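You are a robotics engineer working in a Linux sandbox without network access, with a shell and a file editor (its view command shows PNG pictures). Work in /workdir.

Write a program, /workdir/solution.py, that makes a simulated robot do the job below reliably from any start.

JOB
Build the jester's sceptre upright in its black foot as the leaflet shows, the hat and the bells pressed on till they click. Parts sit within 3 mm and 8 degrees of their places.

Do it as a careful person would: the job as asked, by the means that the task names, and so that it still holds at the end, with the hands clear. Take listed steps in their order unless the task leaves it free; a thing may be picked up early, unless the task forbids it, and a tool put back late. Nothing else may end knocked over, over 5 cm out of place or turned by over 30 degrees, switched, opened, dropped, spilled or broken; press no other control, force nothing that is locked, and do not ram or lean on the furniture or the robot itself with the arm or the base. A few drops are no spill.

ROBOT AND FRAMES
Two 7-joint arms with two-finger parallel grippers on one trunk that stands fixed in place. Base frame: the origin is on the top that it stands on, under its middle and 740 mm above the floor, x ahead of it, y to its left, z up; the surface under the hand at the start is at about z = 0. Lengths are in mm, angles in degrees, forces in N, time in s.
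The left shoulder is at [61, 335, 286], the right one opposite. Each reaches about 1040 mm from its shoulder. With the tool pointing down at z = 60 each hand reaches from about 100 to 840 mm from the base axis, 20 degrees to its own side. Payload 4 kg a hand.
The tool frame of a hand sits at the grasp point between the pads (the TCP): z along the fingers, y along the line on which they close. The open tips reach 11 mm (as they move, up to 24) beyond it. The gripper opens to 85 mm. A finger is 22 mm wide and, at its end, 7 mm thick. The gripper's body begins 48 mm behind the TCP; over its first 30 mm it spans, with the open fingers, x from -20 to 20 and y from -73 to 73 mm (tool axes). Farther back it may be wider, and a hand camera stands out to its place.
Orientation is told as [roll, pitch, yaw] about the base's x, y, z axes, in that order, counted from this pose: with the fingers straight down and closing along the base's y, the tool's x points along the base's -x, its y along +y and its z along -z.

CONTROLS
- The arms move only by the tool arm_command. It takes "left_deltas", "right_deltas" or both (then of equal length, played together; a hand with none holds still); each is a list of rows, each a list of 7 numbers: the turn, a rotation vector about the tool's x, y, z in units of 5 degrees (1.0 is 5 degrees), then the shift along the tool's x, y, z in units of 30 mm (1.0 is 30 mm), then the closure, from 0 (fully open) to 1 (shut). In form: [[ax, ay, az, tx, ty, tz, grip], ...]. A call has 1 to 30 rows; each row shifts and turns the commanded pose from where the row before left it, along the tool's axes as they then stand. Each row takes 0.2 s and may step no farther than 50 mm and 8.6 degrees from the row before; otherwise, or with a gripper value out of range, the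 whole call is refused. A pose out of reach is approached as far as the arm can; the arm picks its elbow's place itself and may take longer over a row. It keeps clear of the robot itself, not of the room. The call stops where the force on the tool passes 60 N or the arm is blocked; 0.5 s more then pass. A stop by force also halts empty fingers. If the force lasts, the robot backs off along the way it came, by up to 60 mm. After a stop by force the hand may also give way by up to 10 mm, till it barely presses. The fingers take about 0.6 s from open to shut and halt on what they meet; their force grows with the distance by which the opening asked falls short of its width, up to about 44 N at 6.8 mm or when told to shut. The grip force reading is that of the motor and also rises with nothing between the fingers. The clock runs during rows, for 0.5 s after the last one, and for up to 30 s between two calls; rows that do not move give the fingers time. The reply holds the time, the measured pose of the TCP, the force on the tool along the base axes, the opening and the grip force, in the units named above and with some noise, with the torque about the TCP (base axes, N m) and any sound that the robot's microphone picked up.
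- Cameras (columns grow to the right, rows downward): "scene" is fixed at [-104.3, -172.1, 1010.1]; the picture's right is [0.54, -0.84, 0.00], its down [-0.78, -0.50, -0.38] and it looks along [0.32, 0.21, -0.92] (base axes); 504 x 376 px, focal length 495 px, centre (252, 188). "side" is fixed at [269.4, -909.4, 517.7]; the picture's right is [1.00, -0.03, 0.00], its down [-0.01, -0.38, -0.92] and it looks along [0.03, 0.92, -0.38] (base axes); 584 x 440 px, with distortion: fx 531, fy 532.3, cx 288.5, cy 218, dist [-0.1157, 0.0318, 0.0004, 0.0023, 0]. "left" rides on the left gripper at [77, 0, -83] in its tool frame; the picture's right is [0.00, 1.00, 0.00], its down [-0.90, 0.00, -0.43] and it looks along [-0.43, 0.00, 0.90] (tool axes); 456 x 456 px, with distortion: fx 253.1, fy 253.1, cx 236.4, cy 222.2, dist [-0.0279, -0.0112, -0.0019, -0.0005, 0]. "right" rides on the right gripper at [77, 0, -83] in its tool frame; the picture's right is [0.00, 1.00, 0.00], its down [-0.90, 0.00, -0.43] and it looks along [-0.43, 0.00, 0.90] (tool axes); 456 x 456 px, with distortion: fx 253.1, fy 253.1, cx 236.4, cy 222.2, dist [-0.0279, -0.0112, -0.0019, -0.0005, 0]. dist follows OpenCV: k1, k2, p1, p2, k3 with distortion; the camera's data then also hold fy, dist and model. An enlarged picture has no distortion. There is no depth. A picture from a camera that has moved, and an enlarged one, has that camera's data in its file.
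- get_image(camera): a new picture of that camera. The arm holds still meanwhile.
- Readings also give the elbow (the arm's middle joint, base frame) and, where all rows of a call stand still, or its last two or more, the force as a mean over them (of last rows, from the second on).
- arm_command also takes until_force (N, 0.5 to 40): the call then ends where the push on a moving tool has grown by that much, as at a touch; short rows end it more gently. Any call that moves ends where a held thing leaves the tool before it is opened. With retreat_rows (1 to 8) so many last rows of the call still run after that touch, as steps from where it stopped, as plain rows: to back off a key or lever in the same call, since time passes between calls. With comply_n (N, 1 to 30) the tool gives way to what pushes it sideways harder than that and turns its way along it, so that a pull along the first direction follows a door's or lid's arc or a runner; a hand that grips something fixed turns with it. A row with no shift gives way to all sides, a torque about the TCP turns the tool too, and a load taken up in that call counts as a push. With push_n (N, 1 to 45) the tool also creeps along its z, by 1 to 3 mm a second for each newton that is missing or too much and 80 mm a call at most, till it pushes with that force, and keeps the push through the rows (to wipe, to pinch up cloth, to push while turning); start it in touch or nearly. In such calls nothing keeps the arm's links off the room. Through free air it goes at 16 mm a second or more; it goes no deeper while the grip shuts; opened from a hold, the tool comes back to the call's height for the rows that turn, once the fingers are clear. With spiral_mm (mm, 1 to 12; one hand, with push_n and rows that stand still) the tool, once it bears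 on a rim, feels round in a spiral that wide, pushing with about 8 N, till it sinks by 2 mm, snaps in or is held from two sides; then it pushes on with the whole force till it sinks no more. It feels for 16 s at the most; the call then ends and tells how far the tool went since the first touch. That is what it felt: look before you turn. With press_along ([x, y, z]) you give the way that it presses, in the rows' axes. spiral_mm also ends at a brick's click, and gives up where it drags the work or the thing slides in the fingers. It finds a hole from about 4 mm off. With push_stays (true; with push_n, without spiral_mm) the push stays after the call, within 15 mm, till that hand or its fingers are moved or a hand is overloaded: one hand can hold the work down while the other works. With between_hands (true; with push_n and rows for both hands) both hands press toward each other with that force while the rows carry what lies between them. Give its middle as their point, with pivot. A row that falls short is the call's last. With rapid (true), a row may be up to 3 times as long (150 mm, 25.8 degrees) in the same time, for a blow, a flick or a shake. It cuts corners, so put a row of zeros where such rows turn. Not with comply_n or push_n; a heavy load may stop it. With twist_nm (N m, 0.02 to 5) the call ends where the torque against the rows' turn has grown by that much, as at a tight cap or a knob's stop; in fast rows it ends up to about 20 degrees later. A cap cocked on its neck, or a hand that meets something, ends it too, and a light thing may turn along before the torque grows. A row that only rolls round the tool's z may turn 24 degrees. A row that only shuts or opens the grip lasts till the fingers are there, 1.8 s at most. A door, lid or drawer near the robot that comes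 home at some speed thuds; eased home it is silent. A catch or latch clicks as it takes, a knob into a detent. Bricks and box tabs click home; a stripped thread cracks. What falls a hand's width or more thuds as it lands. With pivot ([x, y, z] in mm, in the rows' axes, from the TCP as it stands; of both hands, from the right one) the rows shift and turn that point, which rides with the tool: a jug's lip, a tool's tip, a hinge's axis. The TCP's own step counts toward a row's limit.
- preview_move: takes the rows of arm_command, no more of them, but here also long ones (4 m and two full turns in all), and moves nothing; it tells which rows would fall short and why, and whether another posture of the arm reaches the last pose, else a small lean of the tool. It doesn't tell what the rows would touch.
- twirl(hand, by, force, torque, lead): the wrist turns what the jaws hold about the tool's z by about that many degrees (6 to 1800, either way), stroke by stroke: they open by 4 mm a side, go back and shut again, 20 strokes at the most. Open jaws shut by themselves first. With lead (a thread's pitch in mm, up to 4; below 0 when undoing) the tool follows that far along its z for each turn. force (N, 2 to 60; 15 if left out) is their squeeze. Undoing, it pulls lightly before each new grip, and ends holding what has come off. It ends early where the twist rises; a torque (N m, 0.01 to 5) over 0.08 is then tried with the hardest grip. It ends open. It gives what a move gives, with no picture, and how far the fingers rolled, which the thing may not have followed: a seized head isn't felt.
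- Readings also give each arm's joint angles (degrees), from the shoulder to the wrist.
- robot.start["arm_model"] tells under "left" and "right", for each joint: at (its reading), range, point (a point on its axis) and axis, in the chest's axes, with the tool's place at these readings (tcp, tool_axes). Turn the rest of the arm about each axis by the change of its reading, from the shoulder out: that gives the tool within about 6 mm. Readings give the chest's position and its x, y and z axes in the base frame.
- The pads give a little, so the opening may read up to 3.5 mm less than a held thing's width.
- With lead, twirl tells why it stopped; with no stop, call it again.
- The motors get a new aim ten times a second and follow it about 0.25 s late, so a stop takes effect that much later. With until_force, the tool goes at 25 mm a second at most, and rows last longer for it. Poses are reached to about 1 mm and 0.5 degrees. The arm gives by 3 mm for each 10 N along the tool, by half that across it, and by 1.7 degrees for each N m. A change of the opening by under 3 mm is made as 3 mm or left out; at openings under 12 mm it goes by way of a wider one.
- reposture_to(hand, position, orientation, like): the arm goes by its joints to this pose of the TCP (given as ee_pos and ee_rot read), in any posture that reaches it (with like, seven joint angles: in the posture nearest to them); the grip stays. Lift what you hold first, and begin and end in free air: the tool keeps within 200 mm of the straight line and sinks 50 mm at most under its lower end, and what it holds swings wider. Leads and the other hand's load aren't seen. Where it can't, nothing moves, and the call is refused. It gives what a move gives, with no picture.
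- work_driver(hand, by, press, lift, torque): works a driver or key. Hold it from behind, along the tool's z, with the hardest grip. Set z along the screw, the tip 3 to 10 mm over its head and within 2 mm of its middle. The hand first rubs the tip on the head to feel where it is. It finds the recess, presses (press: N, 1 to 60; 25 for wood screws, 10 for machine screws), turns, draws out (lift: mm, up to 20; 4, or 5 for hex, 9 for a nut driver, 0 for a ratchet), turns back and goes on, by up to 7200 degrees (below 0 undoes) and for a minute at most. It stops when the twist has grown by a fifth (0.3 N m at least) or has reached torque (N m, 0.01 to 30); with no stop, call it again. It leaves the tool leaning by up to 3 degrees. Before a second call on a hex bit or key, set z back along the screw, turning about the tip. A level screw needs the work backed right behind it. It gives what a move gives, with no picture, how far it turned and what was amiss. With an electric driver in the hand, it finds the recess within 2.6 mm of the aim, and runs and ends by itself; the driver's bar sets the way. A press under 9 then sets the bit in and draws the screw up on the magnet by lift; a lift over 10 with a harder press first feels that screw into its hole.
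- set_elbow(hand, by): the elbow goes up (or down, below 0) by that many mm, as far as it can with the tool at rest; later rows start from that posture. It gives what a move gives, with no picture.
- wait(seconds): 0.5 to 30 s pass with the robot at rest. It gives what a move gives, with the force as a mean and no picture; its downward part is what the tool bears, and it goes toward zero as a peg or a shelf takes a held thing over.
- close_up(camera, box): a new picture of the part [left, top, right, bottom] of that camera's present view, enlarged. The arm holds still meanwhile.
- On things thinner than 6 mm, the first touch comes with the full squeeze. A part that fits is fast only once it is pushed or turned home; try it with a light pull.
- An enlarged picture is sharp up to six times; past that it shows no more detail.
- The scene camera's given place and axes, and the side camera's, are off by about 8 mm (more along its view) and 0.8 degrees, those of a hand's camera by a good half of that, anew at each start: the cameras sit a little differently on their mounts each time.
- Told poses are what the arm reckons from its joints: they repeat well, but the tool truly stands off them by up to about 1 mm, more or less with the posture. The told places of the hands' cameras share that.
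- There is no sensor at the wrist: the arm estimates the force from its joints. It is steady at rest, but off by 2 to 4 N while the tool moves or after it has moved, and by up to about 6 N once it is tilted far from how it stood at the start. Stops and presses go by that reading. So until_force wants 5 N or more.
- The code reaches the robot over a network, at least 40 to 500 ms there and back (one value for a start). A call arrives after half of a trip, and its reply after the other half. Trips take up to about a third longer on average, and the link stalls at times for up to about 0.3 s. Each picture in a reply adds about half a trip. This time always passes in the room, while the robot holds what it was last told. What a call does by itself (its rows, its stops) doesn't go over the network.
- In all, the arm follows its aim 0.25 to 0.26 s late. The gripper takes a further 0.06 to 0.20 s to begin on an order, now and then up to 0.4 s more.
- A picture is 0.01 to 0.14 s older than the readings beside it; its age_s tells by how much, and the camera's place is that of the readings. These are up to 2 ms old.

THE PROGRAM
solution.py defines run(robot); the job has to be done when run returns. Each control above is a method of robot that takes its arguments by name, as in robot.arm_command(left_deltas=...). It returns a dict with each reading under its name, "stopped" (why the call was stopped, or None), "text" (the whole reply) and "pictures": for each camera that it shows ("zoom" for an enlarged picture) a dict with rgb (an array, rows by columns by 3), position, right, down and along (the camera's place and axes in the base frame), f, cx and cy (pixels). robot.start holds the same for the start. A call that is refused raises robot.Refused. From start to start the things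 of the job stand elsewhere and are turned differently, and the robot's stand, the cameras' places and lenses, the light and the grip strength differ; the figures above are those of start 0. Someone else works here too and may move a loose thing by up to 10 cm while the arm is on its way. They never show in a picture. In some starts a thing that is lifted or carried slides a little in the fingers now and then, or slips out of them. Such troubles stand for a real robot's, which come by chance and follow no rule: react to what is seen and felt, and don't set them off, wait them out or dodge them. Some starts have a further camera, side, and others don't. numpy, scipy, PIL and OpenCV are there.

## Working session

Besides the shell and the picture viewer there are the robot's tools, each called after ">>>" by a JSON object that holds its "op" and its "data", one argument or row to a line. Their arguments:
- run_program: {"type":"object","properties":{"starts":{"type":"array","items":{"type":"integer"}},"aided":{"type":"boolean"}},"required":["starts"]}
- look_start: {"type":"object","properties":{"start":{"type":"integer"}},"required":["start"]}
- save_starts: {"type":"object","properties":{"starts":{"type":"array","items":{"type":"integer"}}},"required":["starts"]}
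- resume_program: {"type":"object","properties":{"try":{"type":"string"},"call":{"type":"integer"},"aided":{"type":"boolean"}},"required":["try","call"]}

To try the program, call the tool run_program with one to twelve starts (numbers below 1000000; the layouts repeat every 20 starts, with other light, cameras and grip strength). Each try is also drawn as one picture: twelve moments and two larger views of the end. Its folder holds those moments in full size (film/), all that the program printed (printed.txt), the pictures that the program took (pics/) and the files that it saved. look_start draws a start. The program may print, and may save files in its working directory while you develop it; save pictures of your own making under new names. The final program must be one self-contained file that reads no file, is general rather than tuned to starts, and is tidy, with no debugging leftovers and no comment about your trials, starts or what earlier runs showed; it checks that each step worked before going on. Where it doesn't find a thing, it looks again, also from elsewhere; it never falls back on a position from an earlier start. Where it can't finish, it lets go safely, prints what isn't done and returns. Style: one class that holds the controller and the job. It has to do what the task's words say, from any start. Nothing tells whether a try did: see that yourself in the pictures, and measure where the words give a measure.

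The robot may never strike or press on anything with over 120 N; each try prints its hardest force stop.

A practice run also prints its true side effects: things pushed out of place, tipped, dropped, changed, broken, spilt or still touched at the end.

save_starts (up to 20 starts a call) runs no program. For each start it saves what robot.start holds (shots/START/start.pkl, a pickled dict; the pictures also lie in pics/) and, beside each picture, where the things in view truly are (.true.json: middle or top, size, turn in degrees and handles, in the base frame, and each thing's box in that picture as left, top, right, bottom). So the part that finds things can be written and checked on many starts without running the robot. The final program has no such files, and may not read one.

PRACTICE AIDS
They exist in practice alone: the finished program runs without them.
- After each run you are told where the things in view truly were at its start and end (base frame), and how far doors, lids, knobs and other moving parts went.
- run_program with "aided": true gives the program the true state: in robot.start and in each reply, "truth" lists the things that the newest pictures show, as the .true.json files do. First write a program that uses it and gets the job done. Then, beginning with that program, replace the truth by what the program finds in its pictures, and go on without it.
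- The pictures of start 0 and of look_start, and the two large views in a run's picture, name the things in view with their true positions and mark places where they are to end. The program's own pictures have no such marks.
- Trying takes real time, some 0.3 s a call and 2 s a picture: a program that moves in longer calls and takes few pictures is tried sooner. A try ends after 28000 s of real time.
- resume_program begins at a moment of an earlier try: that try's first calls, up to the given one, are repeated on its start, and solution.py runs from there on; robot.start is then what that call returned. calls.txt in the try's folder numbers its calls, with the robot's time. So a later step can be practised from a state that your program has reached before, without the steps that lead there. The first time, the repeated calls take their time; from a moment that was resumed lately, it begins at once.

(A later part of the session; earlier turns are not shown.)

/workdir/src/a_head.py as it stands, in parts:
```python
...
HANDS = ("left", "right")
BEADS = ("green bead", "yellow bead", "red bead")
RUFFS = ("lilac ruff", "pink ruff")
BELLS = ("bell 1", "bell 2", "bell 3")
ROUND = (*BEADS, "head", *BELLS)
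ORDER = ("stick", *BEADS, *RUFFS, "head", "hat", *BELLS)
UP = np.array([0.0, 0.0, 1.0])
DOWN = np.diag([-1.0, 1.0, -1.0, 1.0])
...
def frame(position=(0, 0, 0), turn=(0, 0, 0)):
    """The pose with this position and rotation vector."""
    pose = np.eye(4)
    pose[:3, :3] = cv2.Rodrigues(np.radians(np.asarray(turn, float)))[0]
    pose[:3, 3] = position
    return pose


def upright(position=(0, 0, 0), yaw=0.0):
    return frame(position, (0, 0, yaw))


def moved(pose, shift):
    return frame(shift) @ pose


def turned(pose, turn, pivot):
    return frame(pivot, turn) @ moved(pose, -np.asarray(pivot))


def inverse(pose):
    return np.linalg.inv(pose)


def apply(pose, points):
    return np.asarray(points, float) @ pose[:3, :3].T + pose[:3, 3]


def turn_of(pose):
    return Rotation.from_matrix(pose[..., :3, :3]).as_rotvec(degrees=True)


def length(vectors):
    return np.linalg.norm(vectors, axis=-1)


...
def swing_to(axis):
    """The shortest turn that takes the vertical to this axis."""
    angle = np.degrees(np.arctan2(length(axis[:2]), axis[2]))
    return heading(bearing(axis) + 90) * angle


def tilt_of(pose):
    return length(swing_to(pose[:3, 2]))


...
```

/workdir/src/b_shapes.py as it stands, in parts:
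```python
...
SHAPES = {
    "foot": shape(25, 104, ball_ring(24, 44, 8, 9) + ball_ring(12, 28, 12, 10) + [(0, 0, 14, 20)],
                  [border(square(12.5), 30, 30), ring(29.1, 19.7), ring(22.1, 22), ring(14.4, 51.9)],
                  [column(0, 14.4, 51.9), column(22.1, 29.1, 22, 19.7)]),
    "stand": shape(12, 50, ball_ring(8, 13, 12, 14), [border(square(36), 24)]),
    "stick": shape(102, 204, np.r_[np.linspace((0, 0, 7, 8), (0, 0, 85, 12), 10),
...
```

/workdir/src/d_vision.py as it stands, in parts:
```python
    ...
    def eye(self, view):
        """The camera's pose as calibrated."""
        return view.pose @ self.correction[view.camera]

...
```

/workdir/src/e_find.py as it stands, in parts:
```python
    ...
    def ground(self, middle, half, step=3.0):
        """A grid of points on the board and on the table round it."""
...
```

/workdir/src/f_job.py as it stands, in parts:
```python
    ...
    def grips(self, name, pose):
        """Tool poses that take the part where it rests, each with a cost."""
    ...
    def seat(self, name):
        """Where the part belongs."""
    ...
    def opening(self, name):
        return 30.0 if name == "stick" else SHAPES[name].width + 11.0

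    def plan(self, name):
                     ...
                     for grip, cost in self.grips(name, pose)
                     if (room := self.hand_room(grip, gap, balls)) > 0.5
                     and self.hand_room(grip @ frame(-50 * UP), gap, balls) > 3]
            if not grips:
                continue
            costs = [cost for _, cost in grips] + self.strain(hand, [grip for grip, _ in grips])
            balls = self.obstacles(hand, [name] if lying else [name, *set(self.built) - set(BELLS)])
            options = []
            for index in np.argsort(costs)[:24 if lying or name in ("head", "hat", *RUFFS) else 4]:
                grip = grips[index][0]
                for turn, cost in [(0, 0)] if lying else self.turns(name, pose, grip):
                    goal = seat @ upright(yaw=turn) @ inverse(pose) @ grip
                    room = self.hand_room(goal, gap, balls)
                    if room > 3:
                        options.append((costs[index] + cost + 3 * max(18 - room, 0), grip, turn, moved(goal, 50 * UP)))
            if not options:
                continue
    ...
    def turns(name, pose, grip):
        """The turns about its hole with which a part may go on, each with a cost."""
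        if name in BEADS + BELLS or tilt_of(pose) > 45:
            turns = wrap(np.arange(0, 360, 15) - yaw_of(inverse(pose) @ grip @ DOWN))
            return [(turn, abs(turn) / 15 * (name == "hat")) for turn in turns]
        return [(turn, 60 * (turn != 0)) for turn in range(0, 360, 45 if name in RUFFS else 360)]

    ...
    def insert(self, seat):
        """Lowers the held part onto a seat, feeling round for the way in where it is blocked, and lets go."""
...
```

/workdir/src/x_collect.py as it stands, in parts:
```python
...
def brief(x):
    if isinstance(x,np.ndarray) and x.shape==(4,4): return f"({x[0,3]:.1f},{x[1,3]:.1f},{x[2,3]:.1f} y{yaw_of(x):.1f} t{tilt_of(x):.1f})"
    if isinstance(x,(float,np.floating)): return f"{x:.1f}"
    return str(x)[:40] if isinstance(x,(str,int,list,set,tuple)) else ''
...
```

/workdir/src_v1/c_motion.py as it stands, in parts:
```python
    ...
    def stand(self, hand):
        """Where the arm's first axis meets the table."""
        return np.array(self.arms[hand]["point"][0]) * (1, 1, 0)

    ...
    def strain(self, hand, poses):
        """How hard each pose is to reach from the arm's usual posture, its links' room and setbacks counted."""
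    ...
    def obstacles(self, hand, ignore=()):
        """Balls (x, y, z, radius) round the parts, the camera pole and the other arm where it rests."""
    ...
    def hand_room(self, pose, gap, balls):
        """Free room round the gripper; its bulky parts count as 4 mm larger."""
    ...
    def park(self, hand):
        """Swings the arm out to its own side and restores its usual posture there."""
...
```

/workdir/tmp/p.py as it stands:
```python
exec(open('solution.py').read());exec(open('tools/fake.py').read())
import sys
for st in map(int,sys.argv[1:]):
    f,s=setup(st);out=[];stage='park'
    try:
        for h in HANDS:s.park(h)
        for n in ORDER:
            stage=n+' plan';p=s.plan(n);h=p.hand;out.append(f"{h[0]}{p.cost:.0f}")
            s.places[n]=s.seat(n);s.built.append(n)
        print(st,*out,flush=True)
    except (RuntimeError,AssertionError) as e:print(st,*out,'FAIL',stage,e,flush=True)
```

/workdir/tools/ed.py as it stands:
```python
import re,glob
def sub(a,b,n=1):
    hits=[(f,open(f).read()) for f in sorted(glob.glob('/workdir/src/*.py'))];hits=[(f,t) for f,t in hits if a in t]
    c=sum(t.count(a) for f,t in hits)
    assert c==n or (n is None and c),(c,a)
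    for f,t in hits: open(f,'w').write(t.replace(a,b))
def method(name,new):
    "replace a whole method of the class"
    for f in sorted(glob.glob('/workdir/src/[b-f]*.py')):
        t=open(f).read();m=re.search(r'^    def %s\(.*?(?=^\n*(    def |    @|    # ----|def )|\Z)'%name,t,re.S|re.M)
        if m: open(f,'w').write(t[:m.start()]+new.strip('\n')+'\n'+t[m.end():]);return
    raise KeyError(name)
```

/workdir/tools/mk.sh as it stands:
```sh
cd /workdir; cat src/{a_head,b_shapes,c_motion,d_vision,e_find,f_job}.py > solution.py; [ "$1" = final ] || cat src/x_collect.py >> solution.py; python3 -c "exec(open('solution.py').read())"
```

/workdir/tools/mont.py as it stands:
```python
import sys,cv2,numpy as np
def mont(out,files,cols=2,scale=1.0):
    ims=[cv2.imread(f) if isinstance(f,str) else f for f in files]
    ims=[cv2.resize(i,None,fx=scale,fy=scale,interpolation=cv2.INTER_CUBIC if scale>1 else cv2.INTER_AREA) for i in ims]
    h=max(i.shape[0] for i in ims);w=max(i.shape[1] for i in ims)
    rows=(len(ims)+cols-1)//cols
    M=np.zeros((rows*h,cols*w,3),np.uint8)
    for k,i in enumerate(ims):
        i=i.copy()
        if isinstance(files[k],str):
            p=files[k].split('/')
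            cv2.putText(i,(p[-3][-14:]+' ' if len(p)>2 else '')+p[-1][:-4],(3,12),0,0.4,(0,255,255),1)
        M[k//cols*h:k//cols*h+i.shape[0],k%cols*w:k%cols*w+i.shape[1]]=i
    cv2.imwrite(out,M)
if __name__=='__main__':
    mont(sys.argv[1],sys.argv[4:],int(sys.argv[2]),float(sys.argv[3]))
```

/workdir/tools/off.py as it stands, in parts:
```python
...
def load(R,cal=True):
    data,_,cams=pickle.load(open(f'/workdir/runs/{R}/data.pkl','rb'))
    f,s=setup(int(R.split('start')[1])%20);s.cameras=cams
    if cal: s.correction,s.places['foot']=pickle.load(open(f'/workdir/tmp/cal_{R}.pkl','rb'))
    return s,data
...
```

>>> {"op": "resume_program", "data": {
  "try": "019_start3",
  "call": 585,
  "aided": true
}}

```text
start 3: the program ran to its end; ended at 1444 s after 331 calls; force stops 0; side effects: js ruff lilac is still touched; picture: runs/020_start3/film.png
truly, at the start (base frame, mm): striped stick middle [418.0, -185.0, 117.0], turned -90.0 degrees; green bead middle [340.0, 113.0, 19.0], turned 179.0 degrees; yellow bead middle [262.0, 138.0, 19.0], turned -103.0 degrees; red bead middle [341.0, 167.0, 19.0], turned -90.0 degrees; large lilac ruff middle [408.0, 140.0, 23.0], turned -90.0 degrees; small pink ruff middle [398.0, 230.0, 23.0], turned -90.0 degrees; jester head middle [402.0, -9.0, 30.0], turned -30.0 degrees; jester hat middle [258.0, -170.0, 23.0], turned 172.0 degrees; gold bell middle [377.0, -74.0, 19.0], turned 124.0 degrees; gold bell middle [417.0, -140.0, 19.0], turned -165.0 degrees; gold bell middle [340.0, -180.0, 19.0], turned 97.0 degrees; sceptre leaflet middle [606.0, -14.0, 133.0], turned -86.0 degrees; sceptre work board middle [343.0, 30.0, 18.0], turned -90.0 degrees; iron foot middle [298.0, 30.0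, 26.0], turned -90.0 degrees; teal painting t-shirt middle [570.0, -464.0, 36.0], its own corners (two of the hem, then the upper outer ends) [[649.0, -459.0, 5.0], [577.0, -468.0, 5.0], [521.0, -366.0, 5.0], [625.0, -541.0, 5.0]], the middle of its top edge [486.0, -441.0, 9.0], 20% lying open; shirt basket middle [573.0, -455.0, 45.0], turned 90.0 degrees
truly, at the end (base frame, mm): striped stick middle [298.0, 30.0, 123.0], turned -89.0 degrees; green bead middle [298.0, 30.0, 119.0], turned -169.0 degrees; red bead middle [298.0, 30.0, 150.0], turned -74.0 degrees; large lilac ruff middle [270.0, 636.0, 351.0], turned -23.0 degrees; small pink ruff middle [322.0, 334.0, 10.0], turned -107.0 degrees; jester head middle [298.0, 30.0, 177.0], turned -91.0 degrees; jester hat middle [298.0, 30.0, 236.0], turned -90.0 degrees; gold bell middle [296.0, -78.0, 18.0], turned 91.0 degrees; gold bell middle [440.0, -160.0, 19.0], turned -103.0 degrees; gold bell middle [378.0, -57.0, 19.0], turned -109.0 degrees; red tape gun middle [187.0, -736.0, 29.0], turned 10.0 degrees; folded teal t-shirt middle [313.0, -505.0, 31.0], turned -89.0 degrees; folded teal t-shirt middle [323.0, -501.0, 10.0], turned -91.0 degrees; brown carton left top flap middle [278.0, -910.0, 8.0], turned to 0.0 degrees (shut 90.0, open 0.0)
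truly, parts that move: brown carton left top flap turns from 90 (shut) to 0 (open) degrees: 0 at the start, 0 to 0 on the way, 0 at the end
Trouble: no hand can take the pink ruff where it is
Trouble: no hand can take the pink ruff where it is
Trouble: no hand can take the pink ruff where it is
Trouble: no hand can take the pink ruff where it is
Trouble: no hand can take the pink ruff where it is
Trouble: no hand can take the pink ruff where it is
Trouble: the fingers touched something beside the head
Trouble: the fingers touched something beside the hat
Trouble: no hand can take the bell 1 where it is
Trouble: no hand can take the bell 1 where it is
Trouble: no hand can take the bell 1 where it is
Trouble: no hand can take the bell 1 where it is
Trouble: no hand can take the bell 1 where it is
Trouble: no hand can take the bell 1 where it is
Trouble: no hand can take the bell 2 where it is
Trouble: no hand can take the bell 2 where it is
Trouble: no hand can take the bell 2 where it is
Trouble: no hand can take the bell 2 where it is
Trouble: no hand can take the bell 2 where it is
Trouble: no hand can take the bell 2 where it is
Trouble: no hand can take the bell 3 where it is
Trouble: no hand can take the bell 3 where it is
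Trouble: no hand can take the bell 3 where it is
Trouble: no hand can take the bell 3 where it is
Trouble: no hand can take the bell 3 where it is
Trouble: no hand can take the bell 3 where it is
```

```bash
cd /workdir && grep -v "^ add\|put_back" runs/020_start3/log.txt | uniq | cut -c1-160 | sed -n 1,175p
```

```text
FAIL add #3 no hand can take the pink ruff where it is
  examine #4 left head (405.3,-10.4,40.9 y-120.0 t180.0)
    fit head 1 (405.0,-10.2,11.4 y0.0 t0.0) 0.64 err [ 1.  -1.2  0.4] y-48 T0
    fit head 1 (405.0,-10.4,11.5 y47.2 t0.2) 0.82 err [ 1.  -1.3  0.5] y-1 T0
    fit ball of head 5 (405.1,-10.4,11.0 y47.2 t0.2) 0.78 
    fit head 5 (405.1,-10.5,11.1 y47.7 t0.4) 0.70 err [ 1.1 -1.4  0.1] y-0 T0
    fit head 1 (405.0,-10.4,11.2 y47.7 t0.4) 0.81 err [ 1.  -1.3  0.2] y-0 T0
    fit head 6 (405.3,-10.4,11.2 y47.7 t0.4) 0.43 err [ 1.2 -1.3  0.2] y-0 T0
  grip #29 head  left 1 0 [485. -45.  41.   0.   0. -87.]
FAIL add #31 the fingers touched something beside the head
  examine #32 right head (405.0,-10.3,41.1 y87.3 t180.0)
  park #32 left
    fit head 8 (404.9,-9.4,11.7 y47.7 t0.4) 0.84 err [ 0.9 -0.3  0.7] y-0 T0
    fit head 8 (404.8,-9.3,11.8 y47.1 t0.2) 0.88 err [ 0.9 -0.3  0.8] y-1 T0
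    fit ball of head 12 (404.8,-9.3,11.6 y47.1 t0.2) 0.48 
    fit ball of head 12 (404.8,-9.3,11.7 y47.1 t0.2) 0.48 
    fit head 12 (404.6,-9.4,11.5 y47.9 t0.5) 0.46 err [ 0.7 -0.4  0.5] y-0 T0
    fit head 8 (404.7,-9.3,11.6 y47.9 t0.5) 0.84 err [ 0.8 -0.3  0.6] y-0 T0
    fit head 13 (404.6,-9.3,11.6 y47.9 t0.5) 0.88 err [ 0.7 -0.3  0.6] y-0 T0
  grip #58 head  right 1 0 [ 471.   43.   41.    0.    0. -162.]
    fit head 14 (405.3,-9.7,72.5 y48.1 t0.3) 0.88 err [ 0.4 -0.6  0.5] y0 T0
  measure_sceptre #68 right head (298.8,28.7,194.9 y134.7 t179.6)
    fit tip 15 (297.8,30.6,21.0 y-0.4 t0.4) 0.59 err [-0.2  0.6 -0. ] y-1 T0
  insert #71 (298.4,29.4,165.3 y-0.4 t0.0)
    fit head 16 (298.4,29.5,245.3 y-0.6 t0.7) 0.86 err [ 0.3 -0.4  0.3] y0 T0
    fit head 17 (299.4,29.3,233.6 y-0.6 t0.3) 0.89 err [ 0.3 -0.7  0.6] y0 T0
    fit head 18 (298.6,29.5,165.2 y-0.1 t0.5) 0.76 err [ 0.7 -0.4  0.2] y-0 T1
  let_go #81 (298.4,29.4,165.3 y-0.4 t0.0) 59.8 (298.6,29.5,165.2 y-0.2 t0.5) 43.2
  inspect #83 head
    fit head 19 (299.0,29.7,165.3 y-0.4 t0.0) 0.39 err [ 1.  -0.3  7.3] y-2 T0
    fit head 19 (298.4,29.8,162.7 y6.5 t0.5) 0.51 err [ 0.5 -0.4  4.7] y5 T0
  turn_back #86 head 6.9
  inspect #99 head
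    fit head 20 (298.4,29.9,162.7 y-0.4 t0.5) 0.54 err [ 0.5 -0.3  4.7] y5 T0
    fit head 20 (298.6,29.8,161.0 y-3.8 t0.3) 0.82 err [ 0.6 -0.3  3. ] y1 T0
  turn_back #102 head -3.5
  inspect #116 head
    fit head 21 (298.6,30.2,161.0 y-0.4 t0.3) 0.81 err [0.6 0.  3. ] y1 T0
    fit head 21 (298.6,30.1,160.3 y-2.7 t0.3) 0.82 err [0.7 0.  2.3] y-2 T0
  examine #120 left hat (267.3,-173.2,47.2 y83.8 t166.5)
  park #120 right
    locate hat 23 (262.7,-184.6,33.2 y-101.4 t113.5) err [-3.9 -0.7  0.4] y-5 T113
    fit hat 23 (266.9,-185.1,33.5 y-92.6 t113.7) 0.78 err [ 0.3 -1.2  0.7] y3 T113
    fit hat 27 (267.1,-185.1,33.3 y-91.9 t113.6) 0.66 err [ 0.5 -1.2  0.5] y4 T113
    fit hat 27 (266.8,-186.2,26.3 y-93.4 t97.0) 0.18 err [ 0.2 -2.3 -6.5] y3 T113
    fit hat 27 (269.2,-186.1,31.2 y-75.3 t110.1) 0.26 err [ 2.6 -2.2 -1.5] y21 T113
    fit hat 27 (268.2,-184.7,33.6 y-73.2 t119.9) 0.26 err [ 1.6 -0.8  0.9] y23 T113
    fit hat 27 (267.1,-183.7,36.2 y-95.9 t132.4) 0.16 err [0.5 0.2 3.5] y0 T113
    fit hat 27 (266.8,-185.0,33.3 y-113.5 t114.9) 0.30 err [ 0.2 -1.1  0.5] y-18 T113
    fit hat 27 (266.4,-185.4,31.5 y-108.8 t107.1) 0.24 err [-0.2 -1.5 -1.3] y-13 T113
    fit hat 27 (267.1,-185.1,33.3 y-91.9 t113.6) 0.66 err [ 0.5 -1.2  0.5] y4 T113
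    fit hat 27 (267.1,-185.1,33.3 y-91.9 t113.6) 0.66 err [ 0.6 -1.2  0.5] y4 T113
    fit hat 27 (267.1,-185.1,33.3 y-91.9 t113.6) 0.66 err [ 0.5 -1.2  0.5] y4 T113
    fit hat 27 (267.1,-184.8,34.3 y-92.8 t116.5) 0.45 err [ 0.5 -0.9  1.5] y3 T113
    fit hat 27 (267.1,-185.1,33.3 y-92.0 t113.6) 0.66 err [ 0.5 -1.2  0.5] y4 T113
    fit hat 27 (267.1,-185.1,33.3 y-91.9 t113.6) 0.66 err [ 0.5 -1.2  0.5] y4 T113
    fit hat 23 (267.0,-185.1,33.3 y-91.9 t113.6) 0.78 err [ 0.4 -1.2  0.5] y4 T113
    fit hat 28 (267.5,-185.1,33.3 y-91.9 t113.6) 0.52 err [ 0.9 -1.3  0.5] y4 T113
  grip #148 hat  left 18 60 [543. -67.  46. -23.   6.  84.]
FAIL add #150 the fingers touched something beside the hat
  examine #151 right hat (269.0,-173.7,47.2 y58.6 t166.1)
  park #151 left
    locate hat 30 (265.0,-183.6,33.2 y-101.3 t113.5) err [-0.2  0.2  0.4] y-4 T113
    fit hat 30 (265.9,-183.6,33.4 y-93.7 t113.6) 0.75 err [0.7 0.3 0.6] y3 T113
    fit hat 34 (266.1,-183.8,33.3 y-92.6 t113.1) 0.42 err [0.9 0.  0.5] y4 T113
    fit hat 34 (265.3,-185.6,24.3 y-93.6 t96.1) 0.20 err [ 0.1 -1.7 -8.5] y3 T113
    fit hat 34 (268.4,-184.7,30.9 y-74.5 t109.5) 0.24 err [ 3.2 -0.8 -1.8] y22 T113
    fit hat 34 (266.9,-183.6,35.6 y-72.2 t120.3) 0.23 err [1.7 0.2 2.8] y25 T113
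    fit hat 34 (266.2,-181.7,35.5 y-96.0 t130.8) 0.19 err [1.  2.2 2.7] y1 T113
    fit hat 34 (265.7,-183.6,33.8 y-112.9 t118.3) 0.27 err [0.5 0.2 1.1] y-16 T113
    fit hat 34 (263.8,-183.7,29.3 y-111.2 t104.7) 0.19 err [-1.4  0.2 -3.4] y-14 T113
    fit hat 34 (266.1,-183.8,33.3 y-92.6 t113.1) 0.42 err [0.9 0.  0.5] y4 T113
    fit hat 34 (266.1,-183.8,33.2 y-92.4 t113.0) 0.42 err [0.9 0.  0.4] y5 T113
    fit hat 34 (266.1,-183.8,33.2 y-92.2 t113.2) 0.43 err [0.9 0.  0.5] y5 T113
    fit hat 34 (266.5,-183.4,34.2 y-90.8 t115.3) 0.37 err [1.3 0.4 1.5] y6 T113
    fit hat 34 (266.6,-183.2,34.4 y-91.1 t116.1) 0.37 err [1.4 0.6 1.6] y6 T113
    fit hat 34 (266.0,-183.7,33.6 y-93.8 t113.3) 0.43 err [0.8 0.1 0.8] y3 T113
    fit hat 34 (266.1,-183.8,33.3 y-93.1 t113.0) 0.42 err [0.9 0.1 0.5] y4 T113
    fit hat 30 (266.0,-183.6,33.6 y-93.8 t113.3) 0.73 err [0.8 0.2 0.8] y3 T113
    fit hat 35 (266.4,-183.8,33.6 y-93.8 t113.3) 0.80 err [1.2 0.  0.8] y3 T113
  grip #179 hat  right 27 -75 [261.  37.  48. -13.   4.  83.]
    fit hat 36 (266.4,-181.0,93.7 y-94.6 t113.5) 0.84 err [ 0.2 -0.1  1. ] y2 T113
  measure_sceptre #186 right hat 
    fit tip 37 (298.2,29.5,21.0 y-0.4 t0.1) 0.66 err [ 0.2 -0.5 -0. ] y-1 T0
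  insert #189 (298.0,29.5,212.0 y-75.4 t0.0)
    fit hat 38 (299.1,30.5,245.9 y-74.9 t0.4) 0.77 err [ 1.1 -0.5  0.9] y1 T0
    fit hat 39 (298.2,29.5,233.1 y-74.9 t0.2) 0.75 err [ 1.2 -0.5  1.1] y1 T0
    fit hat 40 (298.4,29.5,215.5 y-74.8 t0.3) 0.62 err [ 0.4 -0.5  0.5] y1 T0
  let_go #198 (298.0,29.5,212.0 y-75.4 t0.0) 9.4 (298.4,29.5,215.6 y-74.9 t0.2) 36.0
  inspect #200 hat
    fit hat 41 (298.5,29.1,212.4 y-77.3 t0.2) 0.84 err [ 0.5 -0.9  0.4] y-0 T0
  turn_back #203 hat -70.0
  inspect #215 hat
    fit hat 42 (298.2,29.5,212.4 y-7.4 t0.3) 0.87 err [ 0.2 -0.5  0.4] y-0 T0
  turn_back #218 hat -7.0
  inspect #230 hat
    fit hat 43 (298.4,29.7,212.4 y-0.7 t0.3) 0.85 err [ 0.4 -0.3  0.4] y-1 T0
  press #233 hat
   ! 248 arm_command heard: snap
  inspect #250 hat
    fit hat 44 (298.7,29.6,211.4 y-0.8 t0.2) 0.86 err [ 0.7 -0.4  0.4] y-1 T0
  examine #254 left bell 1 (440.3,-163.6,39.0 y45.0 t164.0)
  park #254 right
    fit bell 1 46 (441.0,-161.1,11.3 y-0.0 t0.0) 0.77 err [ 0.5 -1.  -0.8] y-0 T103
    fit ball of bell 1 50 (441.0,-161.1,12.4 y-0.0 t0.0) 0.39 
    fit bell 1 50 (447.6,-161.7,21.2 y0.9 t106.3) 0.34 err [ 0.4 -1.   0.1] y-0 T103
    fit bell 1 46 (447.8,-161.8,21.2 y0.9 t106.3) 0.54 err [ 0.6 -1.   0.1] y-0 T103
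FAIL add #279 no hand can take the bell 1 where it is
  examine #279 left bell 2 (296.3,-79.6,38.4 y60.0 t172.0)
    fit bell 2 52 (297.3,-79.9,11.5 y-0.0 t0.0) 0.98 err [ 1.6 -1.9  0. ] y-0 T152
    fit ball of bell 2 56 (297.3,-79.9,12.1 y-0.0 t0.0) 0.60 
    fit bell 2 56 (298.8,-82.7,25.0 y-1.5 t153.6) 0.45 err [ 1.6 -1.9  0.2] y0 T152
    fit bell 2 52 (298.7,-82.7,25.0 y-1.5 t153.6) 0.60 err [ 1.6 -1.9  0.3] y0 T152
FAIL add #301 no hand can take the bell 2 where it is
  examine #301 left bell 3 (379.4,-57.6,37.2 y-150.0 t180.0)
    locate bell 1 57 (440.6,-161.6,11.0 y0.0 t0.0) err [ 0.1 -1.5 -1.1] y0 T103
    fit bell 3 58 (378.4,-58.7,11.4 y-0.0 t0.0) 0.87 err [-0.  -1.6 -0.8] y-0 T120
    fit ball of bell 3 62 (378.5,-58.4,12.1 y-0.0 t0.0) 0.67 
    fit bell 3 62 (374.6,-54.0,22.8 y-0.7 t122.0) 0.49 err [ 0.1 -1.3 -0.1] y0 T120
    fit bell 3 58 (374.5,-54.3,22.8 y-0.7 t122.0) 0.58 err [ 0.  -1.6 -0.1] y0 T120
FAIL add #326 no hand can take the bell 3 where it is
  park #326 left
real 740
```

```bash
cd /workdir && export OMP_NUM_THREADS=1 OPENBLAS_NUM_THREADS=1; cat > tmp/t2.py <<'EOF'
exec(open('/workdir/tools/off.py').read())
s,data=load('020_start3',False)
for h in HANDS: s.park(h)
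for i,n in ((51,'bell 1'),(57,'bell 2')):
    d=data[i];s.correction=d[5];s.places=d[4];s.built=[x for x in ORDER[:8] if x!='pink ruff']
    P=s.places[n];print(n,brief(P),len(s.grips(n,P)))
    balls=s.obstacles('left',[n]);gap=s.opening(n)
    for step in (60,45,30):
        swing = swing_to(P[:3, 2]) * min(step / tilt_of(P), 1);seat = turned(P, -swing, apply(P, SHAPES[n].middle))
        for g,c in s.grips(n,P):
            if abs(g[:3,1]@P[:3,2])<.14:
                goal=seat@inverse(P)@g
                print(step,brief(g@DOWN),c,round(s.hand_room(g,gap,balls)),round(s.hand_room(g@frame(-50*UP),gap,balls)),'goal',round(tilt_of(goal@DOWN)),round(s.hand_room(goal,gap,balls)),*[s.strain(h,[g,moved(goal,50*UP)]).round() for h in HANDS]) if c in (0,40) else 0
EOF
python3 tmp/t2.py
```

```text
bell 1 (447.8,-161.8,21.2 y0.9 t106.3) 168
60 (441.1,-161.2,38.5 y-179.1 t0.0) 0.0 -15 27 goal 60 -133 [  0. 778.] [   0. 1158.]
60 (439.8,-161.2,40.3 y-179.1 t16.0) 40.0 -11 25 goal 44 -91 [   0. 1250.] [ 32. 265.]
60 (442.4,-161.1,40.3 y-179.1 t16.0) 40.0 -23 -8 goal 76 -197 [   0. 1292.] [   0. 1711.]
60 (441.1,-161.2,38.5 y0.9 t0.0) 0.0 -15 27 goal 60 -133 [  0. 856.] [  14. 1201.]
60 (442.4,-161.1,40.3 y0.9 t16.0) 40.0 -14 31 goal 76 -197 [   0. 1540.] [  32. 1734.]
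60 (439.8,-161.2,40.3 y0.9 t16.0) 40.0 -11 25 goal 44 -57 [   0. 1411.] [ 32. 313.]
45 (441.1,-161.2,38.5 y-179.1 t0.0) 0.0 -15 27 goal 45 -88 [   0. 1538.] [  0. 270.]
45 (439.8,-161.2,40.3 y-179.1 t16.0) 40.0 -11 25 goal 29 -58 [   0. 1024.] [32.  0.]
45 (442.4,-161.1,40.3 y-179.1 t16.0) 40.0 -23 -8 goal 61 -135 [  0. 901.] [   0. 1181.]
45 (441.1,-161.2,38.5 y0.9 t0.0) 0.0 -15 27 goal 45 -58 [   0. 1501.] [ 14. 317.]
45 (442.4,-161.1,40.3 y0.9 t16.0) 40.0 -14 31 goal 61 -135 [   0. 1198.] [  32. 1222.]
45 (439.8,-161.2,40.3 y0.9 t16.0) 40.0 -11 25 goal 29 -9 [   0. 1024.] [32. 47.]
30 (441.1,-161.2,38.5 y-179.1 t0.0) 0.0 -15 27 goal 30 -55 [  0. 541.] [0. 0.]
30 (439.8,-161.2,40.3 y-179.1 t16.0) 40.0 -11 25 goal 14 -27 [0. 0.] [32.  0.]
30 (442.4,-161.1,40.3 y-179.1 t16.0) 40.0 -23 -8 goal 46 -87 [   0. 1492.] [  0. 278.]
30 (441.1,-161.2,38.5 y0.9 t0.0) 0.0 -15 27 goal 30 -12 [  0. 571.] [14. 44.]
30 (442.4,-161.1,40.3 y0.9 t16.0) 40.0 -14 31 goal 46 -59 [   0. 1558.] [ 32. 323.]
30 (439.8,-161.2,40.3 y0.9 t16.0) 40.0 -11 25 goal 14 -9 [0. 0.] [32. 38.]
bell 2 (298.7,-82.7,25.0 y-1.5 t153.6) 168
60 (297.3,-79.9,37.9 y103.5 t0.0) 0.0 14 14 goal 60 -39 [  56. 2384.] [56.  0.]
60 (297.0,-78.7,39.7 y103.5 t16.0) 40.0 -36 -36 goal 44 -3 [288. 568.] [268.   0.]
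60 (297.6,-81.2,39.7 y103.5 t16.0) 40.0 35 68 goal 76 -70 [   0. 1239.] [ 7. 17.]
60 (297.3,-79.9,37.9 y118.5 t0.0) 0.0 8 8 goal 60 -39 [  56. 2383.] [56.  0.]
60 (296.7,-78.8,39.7 y118.5 t16.0) 40.0 -19 -19 goal 44 -2 [233.  60.] [201.   0.]
60 (297.9,-81.0,39.7 y118.5 t16.0) 40.0 32 62 goal 76 -69 [   0. 1461.] [  0. 159.]
60 (297.3,-79.9,37.9 y133.5 t0.0) 0.0 -1 -1 goal 60 -39 [  56. 2382.] [56.  0.]
60 (296.5,-79.0,39.7 y133.5 t16.0) 40.0 -4 -8 goal 45 -10 [164.  65.] [136.   0.]
60 (298.2,-80.8,39.7 y133.5 t16.0) 40.0 28 51 goal 75 -69 [   0. 1442.] [  0. 188.]
60 (297.3,-79.9,37.9 y-76.5 t0.0) 0.0 -15 -19 goal 60 -1 [  83. 2414.] [55. 23.]
60 (297.6,-81.2,39.7 y-76.5 t16.0) 40.0 -2 6 goal 76 -60 [  39. 1280.] [ 7. 66.]
60 (297.0,-78.7,39.7 y-76.5 t16.0) 40.0 -36 -36 goal 44 6 [288. 599.] [264.   2.]
60 (297.3,-79.9,37.9 y-61.5 t0.0) 0.0 -13 -18 goal 60 5 [ 628. 2463.] [ 55. 566.]
60 (297.9,-81.0,39.7 y-61.5 t16.0) 40.0 7 7 goal 76 -46 [ 574. 1478.] [  0. 731.]
60 (296.7,-78.8,39.7 y-61.5 t16.0) 40.0 -20 -19 goal 44 13 [291. 635.] [200.  36.]
60 (297.3,-79.9,37.9 y-46.5 t0.0) 0.0 -1 -8 goal 60 -4 [  91. 2416.] [55. 39.]
60 (298.2,-80.8,39.7 y-46.5 t16.0) 40.0 19 11 goal 75 -61 [  46. 1456.] [  0. 227.]
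60 (296.5,-79.0,39.7 y-46.5 t16.0) 40.0 -4 -6 goal 45 3 [164.  99.] [136.  45.]
45 (297.3,-79.9,37.9 y103.5 t0.0) 0.0 14 14 goal 45 -3 [56. 65.] [56.  0.]
45 (297.0,-78.7,39.7 y103.5 t16.0) 40.0 -36 -36 goal 30 18 [288.   0.] [268.   0.]
45 (297.6,-81.2,39.7 y103.5 t16.0) 40.0 35 68 goal 61 -37 [   0. 2285.] [7. 0.]
45 (297.3,-79.9,37.9 y118.5 t0.0) 0.0 8 8 goal 45 -2 [56. 65.] [56.  0.]
45 (296.7,-78.8,39.7 y118.5 t16.0) 40.0 -19 -19 goal 29 20 [233.   0.] [201.   0.]
45 (297.9,-81.0,39.7 y118.5 t16.0) 40.0 32 62 goal 61 -36 [   0. 1029.] [0. 0.]
45 (297.3,-79.9,37.9 y133.5 t0.0) 0.0 -1 -1 goal 45 -17 [56. 65.] [56.  0.]
45 (296.5,-79.0,39.7 y133.5 t16.0) 40.0 -4 -8 goal 30 15 [164.   0.] [136.   0.]
45 (298.2,-80.8,39.7 y133.5 t16.0) 40.0 28 51 goal 60 -36 [   0. 1019.] [0. 0.]
45 (297.3,-79.9,37.9 y-76.5 t0.0) 0.0 -15 -19 goal 45 9 [83. 94.] [55.  7.]
45 (297.6,-81.2,39.7 y-76.5 t16.0) 40.0 -2 6 goal 61 4 [  39. 2314.] [ 7. 35.]
45 (297.0,-78.7,39.7 y-76.5 t16.0) 40.0 -36 -36 goal 30 18 [288.  28.] [264.   0.]
45 (297.3,-79.9,37.9 y-61.5 t0.0) 0.0 -13 -18 goal 45 15 [628. 641.] [55. 35.]
45 (297.9,-81.0,39.7 y-61.5 t16.0) 40.0 7 7 goal 61 9 [ 574. 1078.] [  0. 563.]
45 (296.7,-78.8,39.7 y-61.5 t16.0) 40.0 -20 -19 goal 29 23 [291. 578.] [200.   3.]
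45 (297.3,-79.9,37.9 y-46.5 t0.0) 0.0 -1 -8 goal 45 7 [91. 97.] [ 55. 572.]
45 (298.2,-80.8,39.7 y-46.5 t16.0) 40.0 19 11 goal 60 2 [  46. 1039.] [ 0. 60.]
45 (296.5,-79.0,39.7 y-46.5 t16.0) 40.0 -4 -6 goal 30 15 [164.  28.] [136.  53.]
30 (297.3,-79.9,37.9 y103.5 t0.0) 0.0 14 14 goal 30 20 [56.  0.] [56.  0.]
30 (297.0,-78.7,39.7 y103.5 t16.0) 40.0 -36 -36 goal 15 28 [288.   0.] [268.   0.]
30 (297.6,-81.2,39.7 y103.5 t16.0) 40.0 35 68 goal 46 0 [  0. 567.] [7. 0.]
30 (297.3,-79.9,37.9 y118.5 t0.0) 0.0 8 8 goal 30 18 [56.  0.] [56.  0.]
30 (296.7,-78.8,39.7 y118.5 t16.0) 40.0 -19 -19 goal 14 32 [233.   0.] [201.   0.]
30 (297.9,-81.0,39.7 y118.5 t16.0) 40.0 32 62 goal 46 0 [  0. 576.] [0. 0.]
30 (297.3,-79.9,37.9 y133.5 t0.0) 0.0 -1 -1 goal 30 12 [56.  0.] [56.  0.]
30 (296.5,-79.0,39.7 y133.5 t16.0) 40.0 -4 -8 goal 15 27 [164.   0.] [136.   0.]
30 (298.2,-80.8,39.7 y133.5 t16.0) 40.0 28 51 goal 45 -17 [  0. 569.] [0. 0.]
30 (297.3,-79.9,37.9 y-76.5 t0.0) 0.0 -15 -19 goal 30 20 [83. 30.] [55.  0.]
30 (297.6,-81.2,39.7 y-76.5 t16.0) 40.0 -2 6 goal 46 15 [ 39. 597.] [ 7. 16.]
30 (297.0,-78.7,39.7 y-76.5 t16.0) 40.0 -36 -36 goal 15 1 [288.  23.] [264.   0.]
30 (297.3,-79.9,37.9 y-61.5 t0.0) 0.0 -13 -18 goal 30 24 [628. 577.] [55.  3.]
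30 (297.9,-81.0,39.7 y-61.5 t16.0) 40.0 7 7 goal 46 19 [574. 652.] [ 0. 32.]
30 (296.7,-78.8,39.7 y-61.5 t16.0) 40.0 -20 -19 goal 14 12 [291. 578.] [200.   0.]
30 (297.3,-79.9,37.9 y-46.5 t0.0) 0.0 -1 -8 goal 30 19 [91. 31.] [55. 26.]
30 (298.2,-80.8,39.7 y-46.5 t16.0) 40.0 19 11 goal 45 13 [ 46. 602.] [ 0. 54.]
30 (296.5,-79.0,39.7 y-46.5 t16.0) 40.0 -4 -6 goal 15 27 [164.  24.] [136.   0.]
```

```bash
cd /workdir && export OMP_NUM_THREADS=1 OPENBLAS_NUM_THREADS=1 && cat > tmp/e4.py <<'EOF'
import sys;sys.path.insert(0,'/workdir/tools')
from ed import *
method('plan','''
    def clearing(self, name):
        """The roomiest place on the board to set a round part's middle down."""
        spots, balls = self.ground(self.board - (40, 0, 0), (30, 220), 20), self.obstacles("right", [name])
        room = (length(spots[:, None, :2] - balls[:, :2]) - balls[:, 3]).min(1)
        return upright(spots[room.argmax()] + SHAPES[name].size / 2 * UP)

    @staticmethod
    def righted(name, pose, grip):
        """A round part about the origin, rolled toward upright as far as the hand can lean with this grip."""
        axis, hole = grip[:3, 1], pose[:3, 2]
        angle = np.degrees(np.arctan2(axis @ np.cross(hole, UP), hole[2]))
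        return frame(turn=np.clip(angle, -60, 60) * axis) @ moved(pose, -apply(pose, SHAPES[name].middle))

    def plan(self, name):
        """The easiest hand, grip and turn that bring a part onto the sceptre or, if it lies over, nearer upright."""
        pose, gap = self.places[name], self.opening(name)
        lying = name in ROUND and tilt_of(pose) > 30
        seat = self.clearing(name) if lying else self.seat(name)
        plans = []
        for hand in HANDS:
            balls = self.obstacles(hand, [name])
            grips = [(grip, cost + 4 * max(9 - room, 0) + 200 * abs(grip[:3, 1] @ pose[:3, 2]))
                     for grip, cost in self.grips(name, pose)
                     if (room := self.hand_room(grip, gap, balls)) > 0.5
                     and self.hand_room(grip @ frame(-50 * UP), gap, balls) > 3]
            if not grips:
                continue
            costs = [cost for _, cost in grips] + self.strain(hand, [grip for grip, _ in grips])
            costs += 6 * (hand != self.at_work) + 15 * len(self.setbacks[hand])
            costs += max(length(pose[:3, 3] - self.stand(hand)) - 520, 0) / 8
            balls = self.obstacles(hand, [name] if lying else [name, *set(self.built) - set(BELLS)])
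            options = []
            for index in np.argsort(costs)[:24 if name in ("head", "hat", *RUFFS) and not lying else 4]:
                grip = grips[index][0]
                roll = self.righted(name, pose, grip) if lying else np.eye(4)
                for turn, cost in self.turns(name, pose, grip):
                    end = seat @ upright(yaw=turn) @ roll
                    goal = end @ inverse(pose) @ grip
                    room = self.hand_room(goal, gap, balls)
                    if room > 3:
                        cost += costs[index] + 3 * max(18 - room, 0) + length(turn_of(goal @ inverse(grip))) / 40
                        options.append(SimpleNamespace(cost=cost, hand=hand, grip=grip, goal=goal, turn=turn,
                                                       lying=lying, rest=end if lying else pose))
            strains = self.strain(hand, [moved(option.goal, 50 * UP) for option in options]) if options else []
            plans += [(option.cost + strain, option) for option, strain in zip(options, strains)]
        cost, best = min(plans, key=lambda plan: plan[0], default=(np.inf, None))
        if cost > 300:
            raise RuntimeError(f"no hand can take the {name} where it is")
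        return best
''')
sub('''        if name in BEADS + BELLS or tilt_of(pose) > 45:
''','''        if name in BEADS + BELLS or (name not in RUFFS and tilt_of(pose) > 30):
''')
EOF
grep -c "def clearing" src/f_job.py; python3 tmp/e4.py; bash tools/mk.sh; python3 tmp/p.py 0 2 3; cat > tmp/t2.py <<'EOF'
exec(open('/workdir/tools/off.py').read())
s,data=load('020_start3',False)
for h in HANDS: s.park(h)
for i,n in ((51,'bell 1'),(57,'bell 2')):
    d=data[i];s.correction=d[5];s.places=d[4];s.built=[x for x in ORDER[:8] if x!='pink ruff']
    for _ in range(5):
        p=s.plan(n);print(n,brief(s.places[n]),p.hand,round(p.cost),brief(p.grip@DOWN),brief(p.goal@DOWN))
        if not p.lying: break
        s.places[n]=p.rest
EOF
python3 tmp/t2.py
```

```text
0
0 r6 r6 r7 r6 l6 r11 l28 l12 l11 l27 l26
2 r6 l11 l6 r10 l6 l6 l8 r73 r26 l14 r10
3 r6 l6 r6 l8 l6 l6 l8 l29 l6 r6 r11
bell 1 (447.8,-161.8,21.2 y0.9 t106.3) right 236 (440.7,-161.5,39.6 y45.9 t8.0) (289.2,183.7,30.2 y-21.3 t52.0)
bell 1 (274.6,183.7,16.8 y-22.0 t67.7) right 66 (273.0,190.0,38.7 y-82.0 t0.0) (288.4,183.7,29.1 y-22.0 t60.0)
bell 1 (274.1,190.4,12.6 y34.2 t9.8) right 13 (273.0,190.0,38.7 y-160.8 t0.0) (302.0,30.4,281.4 y-165.0 t9.8)Traceback (most recent call last):
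  File "/workdir/tmp/t2.py", line 7, in <module>
    p=s.plan(n);print(n,brief(s.places[n]),p.hand,round(p.cost),brief(p.grip@DOWN),brief(p.goal@DOWN))
  File "<string>", line 1147, in plan
RuntimeError: no hand can take the bell 2 where it is
```

```bash
cd /workdir && export OMP_NUM_THREADS=1 OPENBLAS_NUM_THREADS=1 && python3 - <<'EOF'
import sys;sys.path.insert(0,'/workdir/tools')
from ed import *
sub('[:24 if name in ("head", "hat", *RUFFS) and not lying else 4]','[:24 if lying or name in ("head", "hat", *RUFFS) else 4]')
EOF
time python3 tmp/t2.py; python3 tools/resume.py 019_3 69 < tmp/code3.txt
```

```text
bell 1 (447.8,-161.8,21.2 y0.9 t106.3) right 236 (440.7,-161.5,39.6 y45.9 t8.0) (289.2,183.7,30.2 y-21.3 t52.0)
bell 1 (274.6,183.7,16.8 y-22.0 t67.7) right 66 (273.0,190.0,38.7 y-82.0 t0.0) (288.4,183.7,29.1 y-22.0 t60.0)
bell 1 (274.1,190.4,12.6 y34.2 t9.8) right 13 (273.0,190.0,38.7 y-160.8 t0.0) (302.0,30.4,281.4 y-165.0 t9.8)
bell 2 (298.7,-82.7,25.0 y-1.5 t153.6) right 134 (297.9,-80.1,39.1 y-16.5 t8.0) (264.7,-134.1,29.2 y117.7 t68.0)
bell 2 (272.0,-143.2,20.8 y-158.8 t100.8) left 47 (273.0,-150.0,38.7 y96.2 t0.0) (288.5,-144.0,29.1 y21.2 t60.0)
bell 2 (277.2,-148.1,14.2 y124.6 t40.9) left 18 (273.0,-150.0,38.7 y19.6 t0.0) (284.8,-145.8,34.1 y19.6 t40.8)
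bell 2 (272.9,-149.7,12.5 y123.5 t3.0) left 7 (273.0,-150.0,38.7 y108.5 t0.0) (298.5,30.7,281.6 y105.0 t3.0)
real	0m6.514s
user	0m6.185s
sys	0m0.243s
```

>>> {"op": "resume_program", "data": {
  "try": "019_start3",
  "call": 588,
  "aided": true
}}

```text
start 3: the program ran to its end; ended at 4153 s after 1806 calls; force stops 0; side effects: none; picture: runs/021_start3/film.png
truly, at the start (base frame, mm): striped stick middle [418.0, -185.0, 117.0], turned -90.0 degrees; green bead middle [340.0, 113.0, 19.0], turned 179.0 degrees; yellow bead middle [262.0, 138.0, 19.0], turned -103.0 degrees; red bead middle [341.0, 167.0, 19.0], turned -90.0 degrees; large lilac ruff middle [408.0, 140.0, 23.0], turned -90.0 degrees; small pink ruff middle [398.0, 230.0, 23.0], turned -90.0 degrees; jester head middle [402.0, -9.0, 30.0], turned -30.0 degrees; jester hat middle [258.0, -170.0, 23.0], turned 172.0 degrees; gold bell middle [377.0, -74.0, 19.0], turned 124.0 degrees; gold bell middle [417.0, -140.0, 19.0], turned -165.0 degrees; gold bell middle [340.0, -180.0, 19.0], turned 97.0 degrees; sceptre leaflet middle [606.0, -14.0, 133.0], turned -86.0 degrees; sceptre work board middle [343.0, 30.0, 18.0], turned -90.0 degrees; iron foot middle [298.0, 30.0, 26.0], turned -90.0 degrees; teal painting t-shirt middle [570.0, -464.0, 36.0], its own corners (two of the hem, then the upper outer ends) [[649.0, -459.0, 5.0], [577.0, -468.0, 5.0], [521.0, -366.0, 5.0], [625.0, -541.0, 5.0]], the middle of its top edge [486.0, -441.0, 9.0], 20% lying open; shirt basket middle [573.0, -455.0, 45.0], turned 90.0 degrees
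truly, at the end (base frame, mm): striped stick middle [298.0, 30.0, 123.0], turned -89.0 degrees; green bead middle [298.0, 30.0, 119.0], turned -169.0 degrees; yellow bead middle [298.0, 30.0, 134.0], turned -9.0 degrees; red bead middle [298.0, 30.0, 150.0], turned -74.0 degrees; large lilac ruff middle [298.0, 30.0, 162.0], turned -91.0 degrees; small pink ruff middle [322.0, 335.0, 10.0], turned -107.0 degrees; jester head middle [298.0, 30.0, 184.0], turned -91.0 degrees; jester hat middle [298.0, 30.0, 236.0], turned -90.0 degrees; gold bell middle [296.0, -78.0, 18.0], turned 91.0 degrees; gold bell middle [298.0, 30.0, 263.0], turned -115.0 degrees; gold bell middle [298.0, 70.0, 258.0], turned 24.0 degrees; red tape gun middle [187.0, -736.0, 29.0], turned 10.0 degrees; folded teal t-shirt middle [313.0, -505.0, 31.0], turned -89.0 degrees; folded teal t-shirt middle [323.0, -501.0, 10.0], turned -91.0 degrees; brown carton left top flap middle [278.0, -910.0, 8.0], turned to 0.0 degrees (shut 90.0, open 0.0)
truly, parts that move: brown carton left top flap turns from 90 (shut) to 0 (open) degrees: 0 at the start, 0 to 0 on the way, 0 at the end
Trouble: no hand can take the pink ruff where it is
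Trouble: no hand can take the pink ruff where it is
Trouble: no hand can take the pink ruff where it is
Trouble: no hand can take the pink ruff where it is
Trouble: no hand can take the pink ruff where it is
Trouble: no hand can take the pink ruff where it is
Trouble: the bell 2 cannot be made out
Trouble: the bell 2 cannot be made out
Trouble: the bell 2 cannot be made out
Trouble: the bell 2 cannot be made out
Trouble: the bell 2 cannot be made out
Trouble: the bell 2 cannot be made out
```

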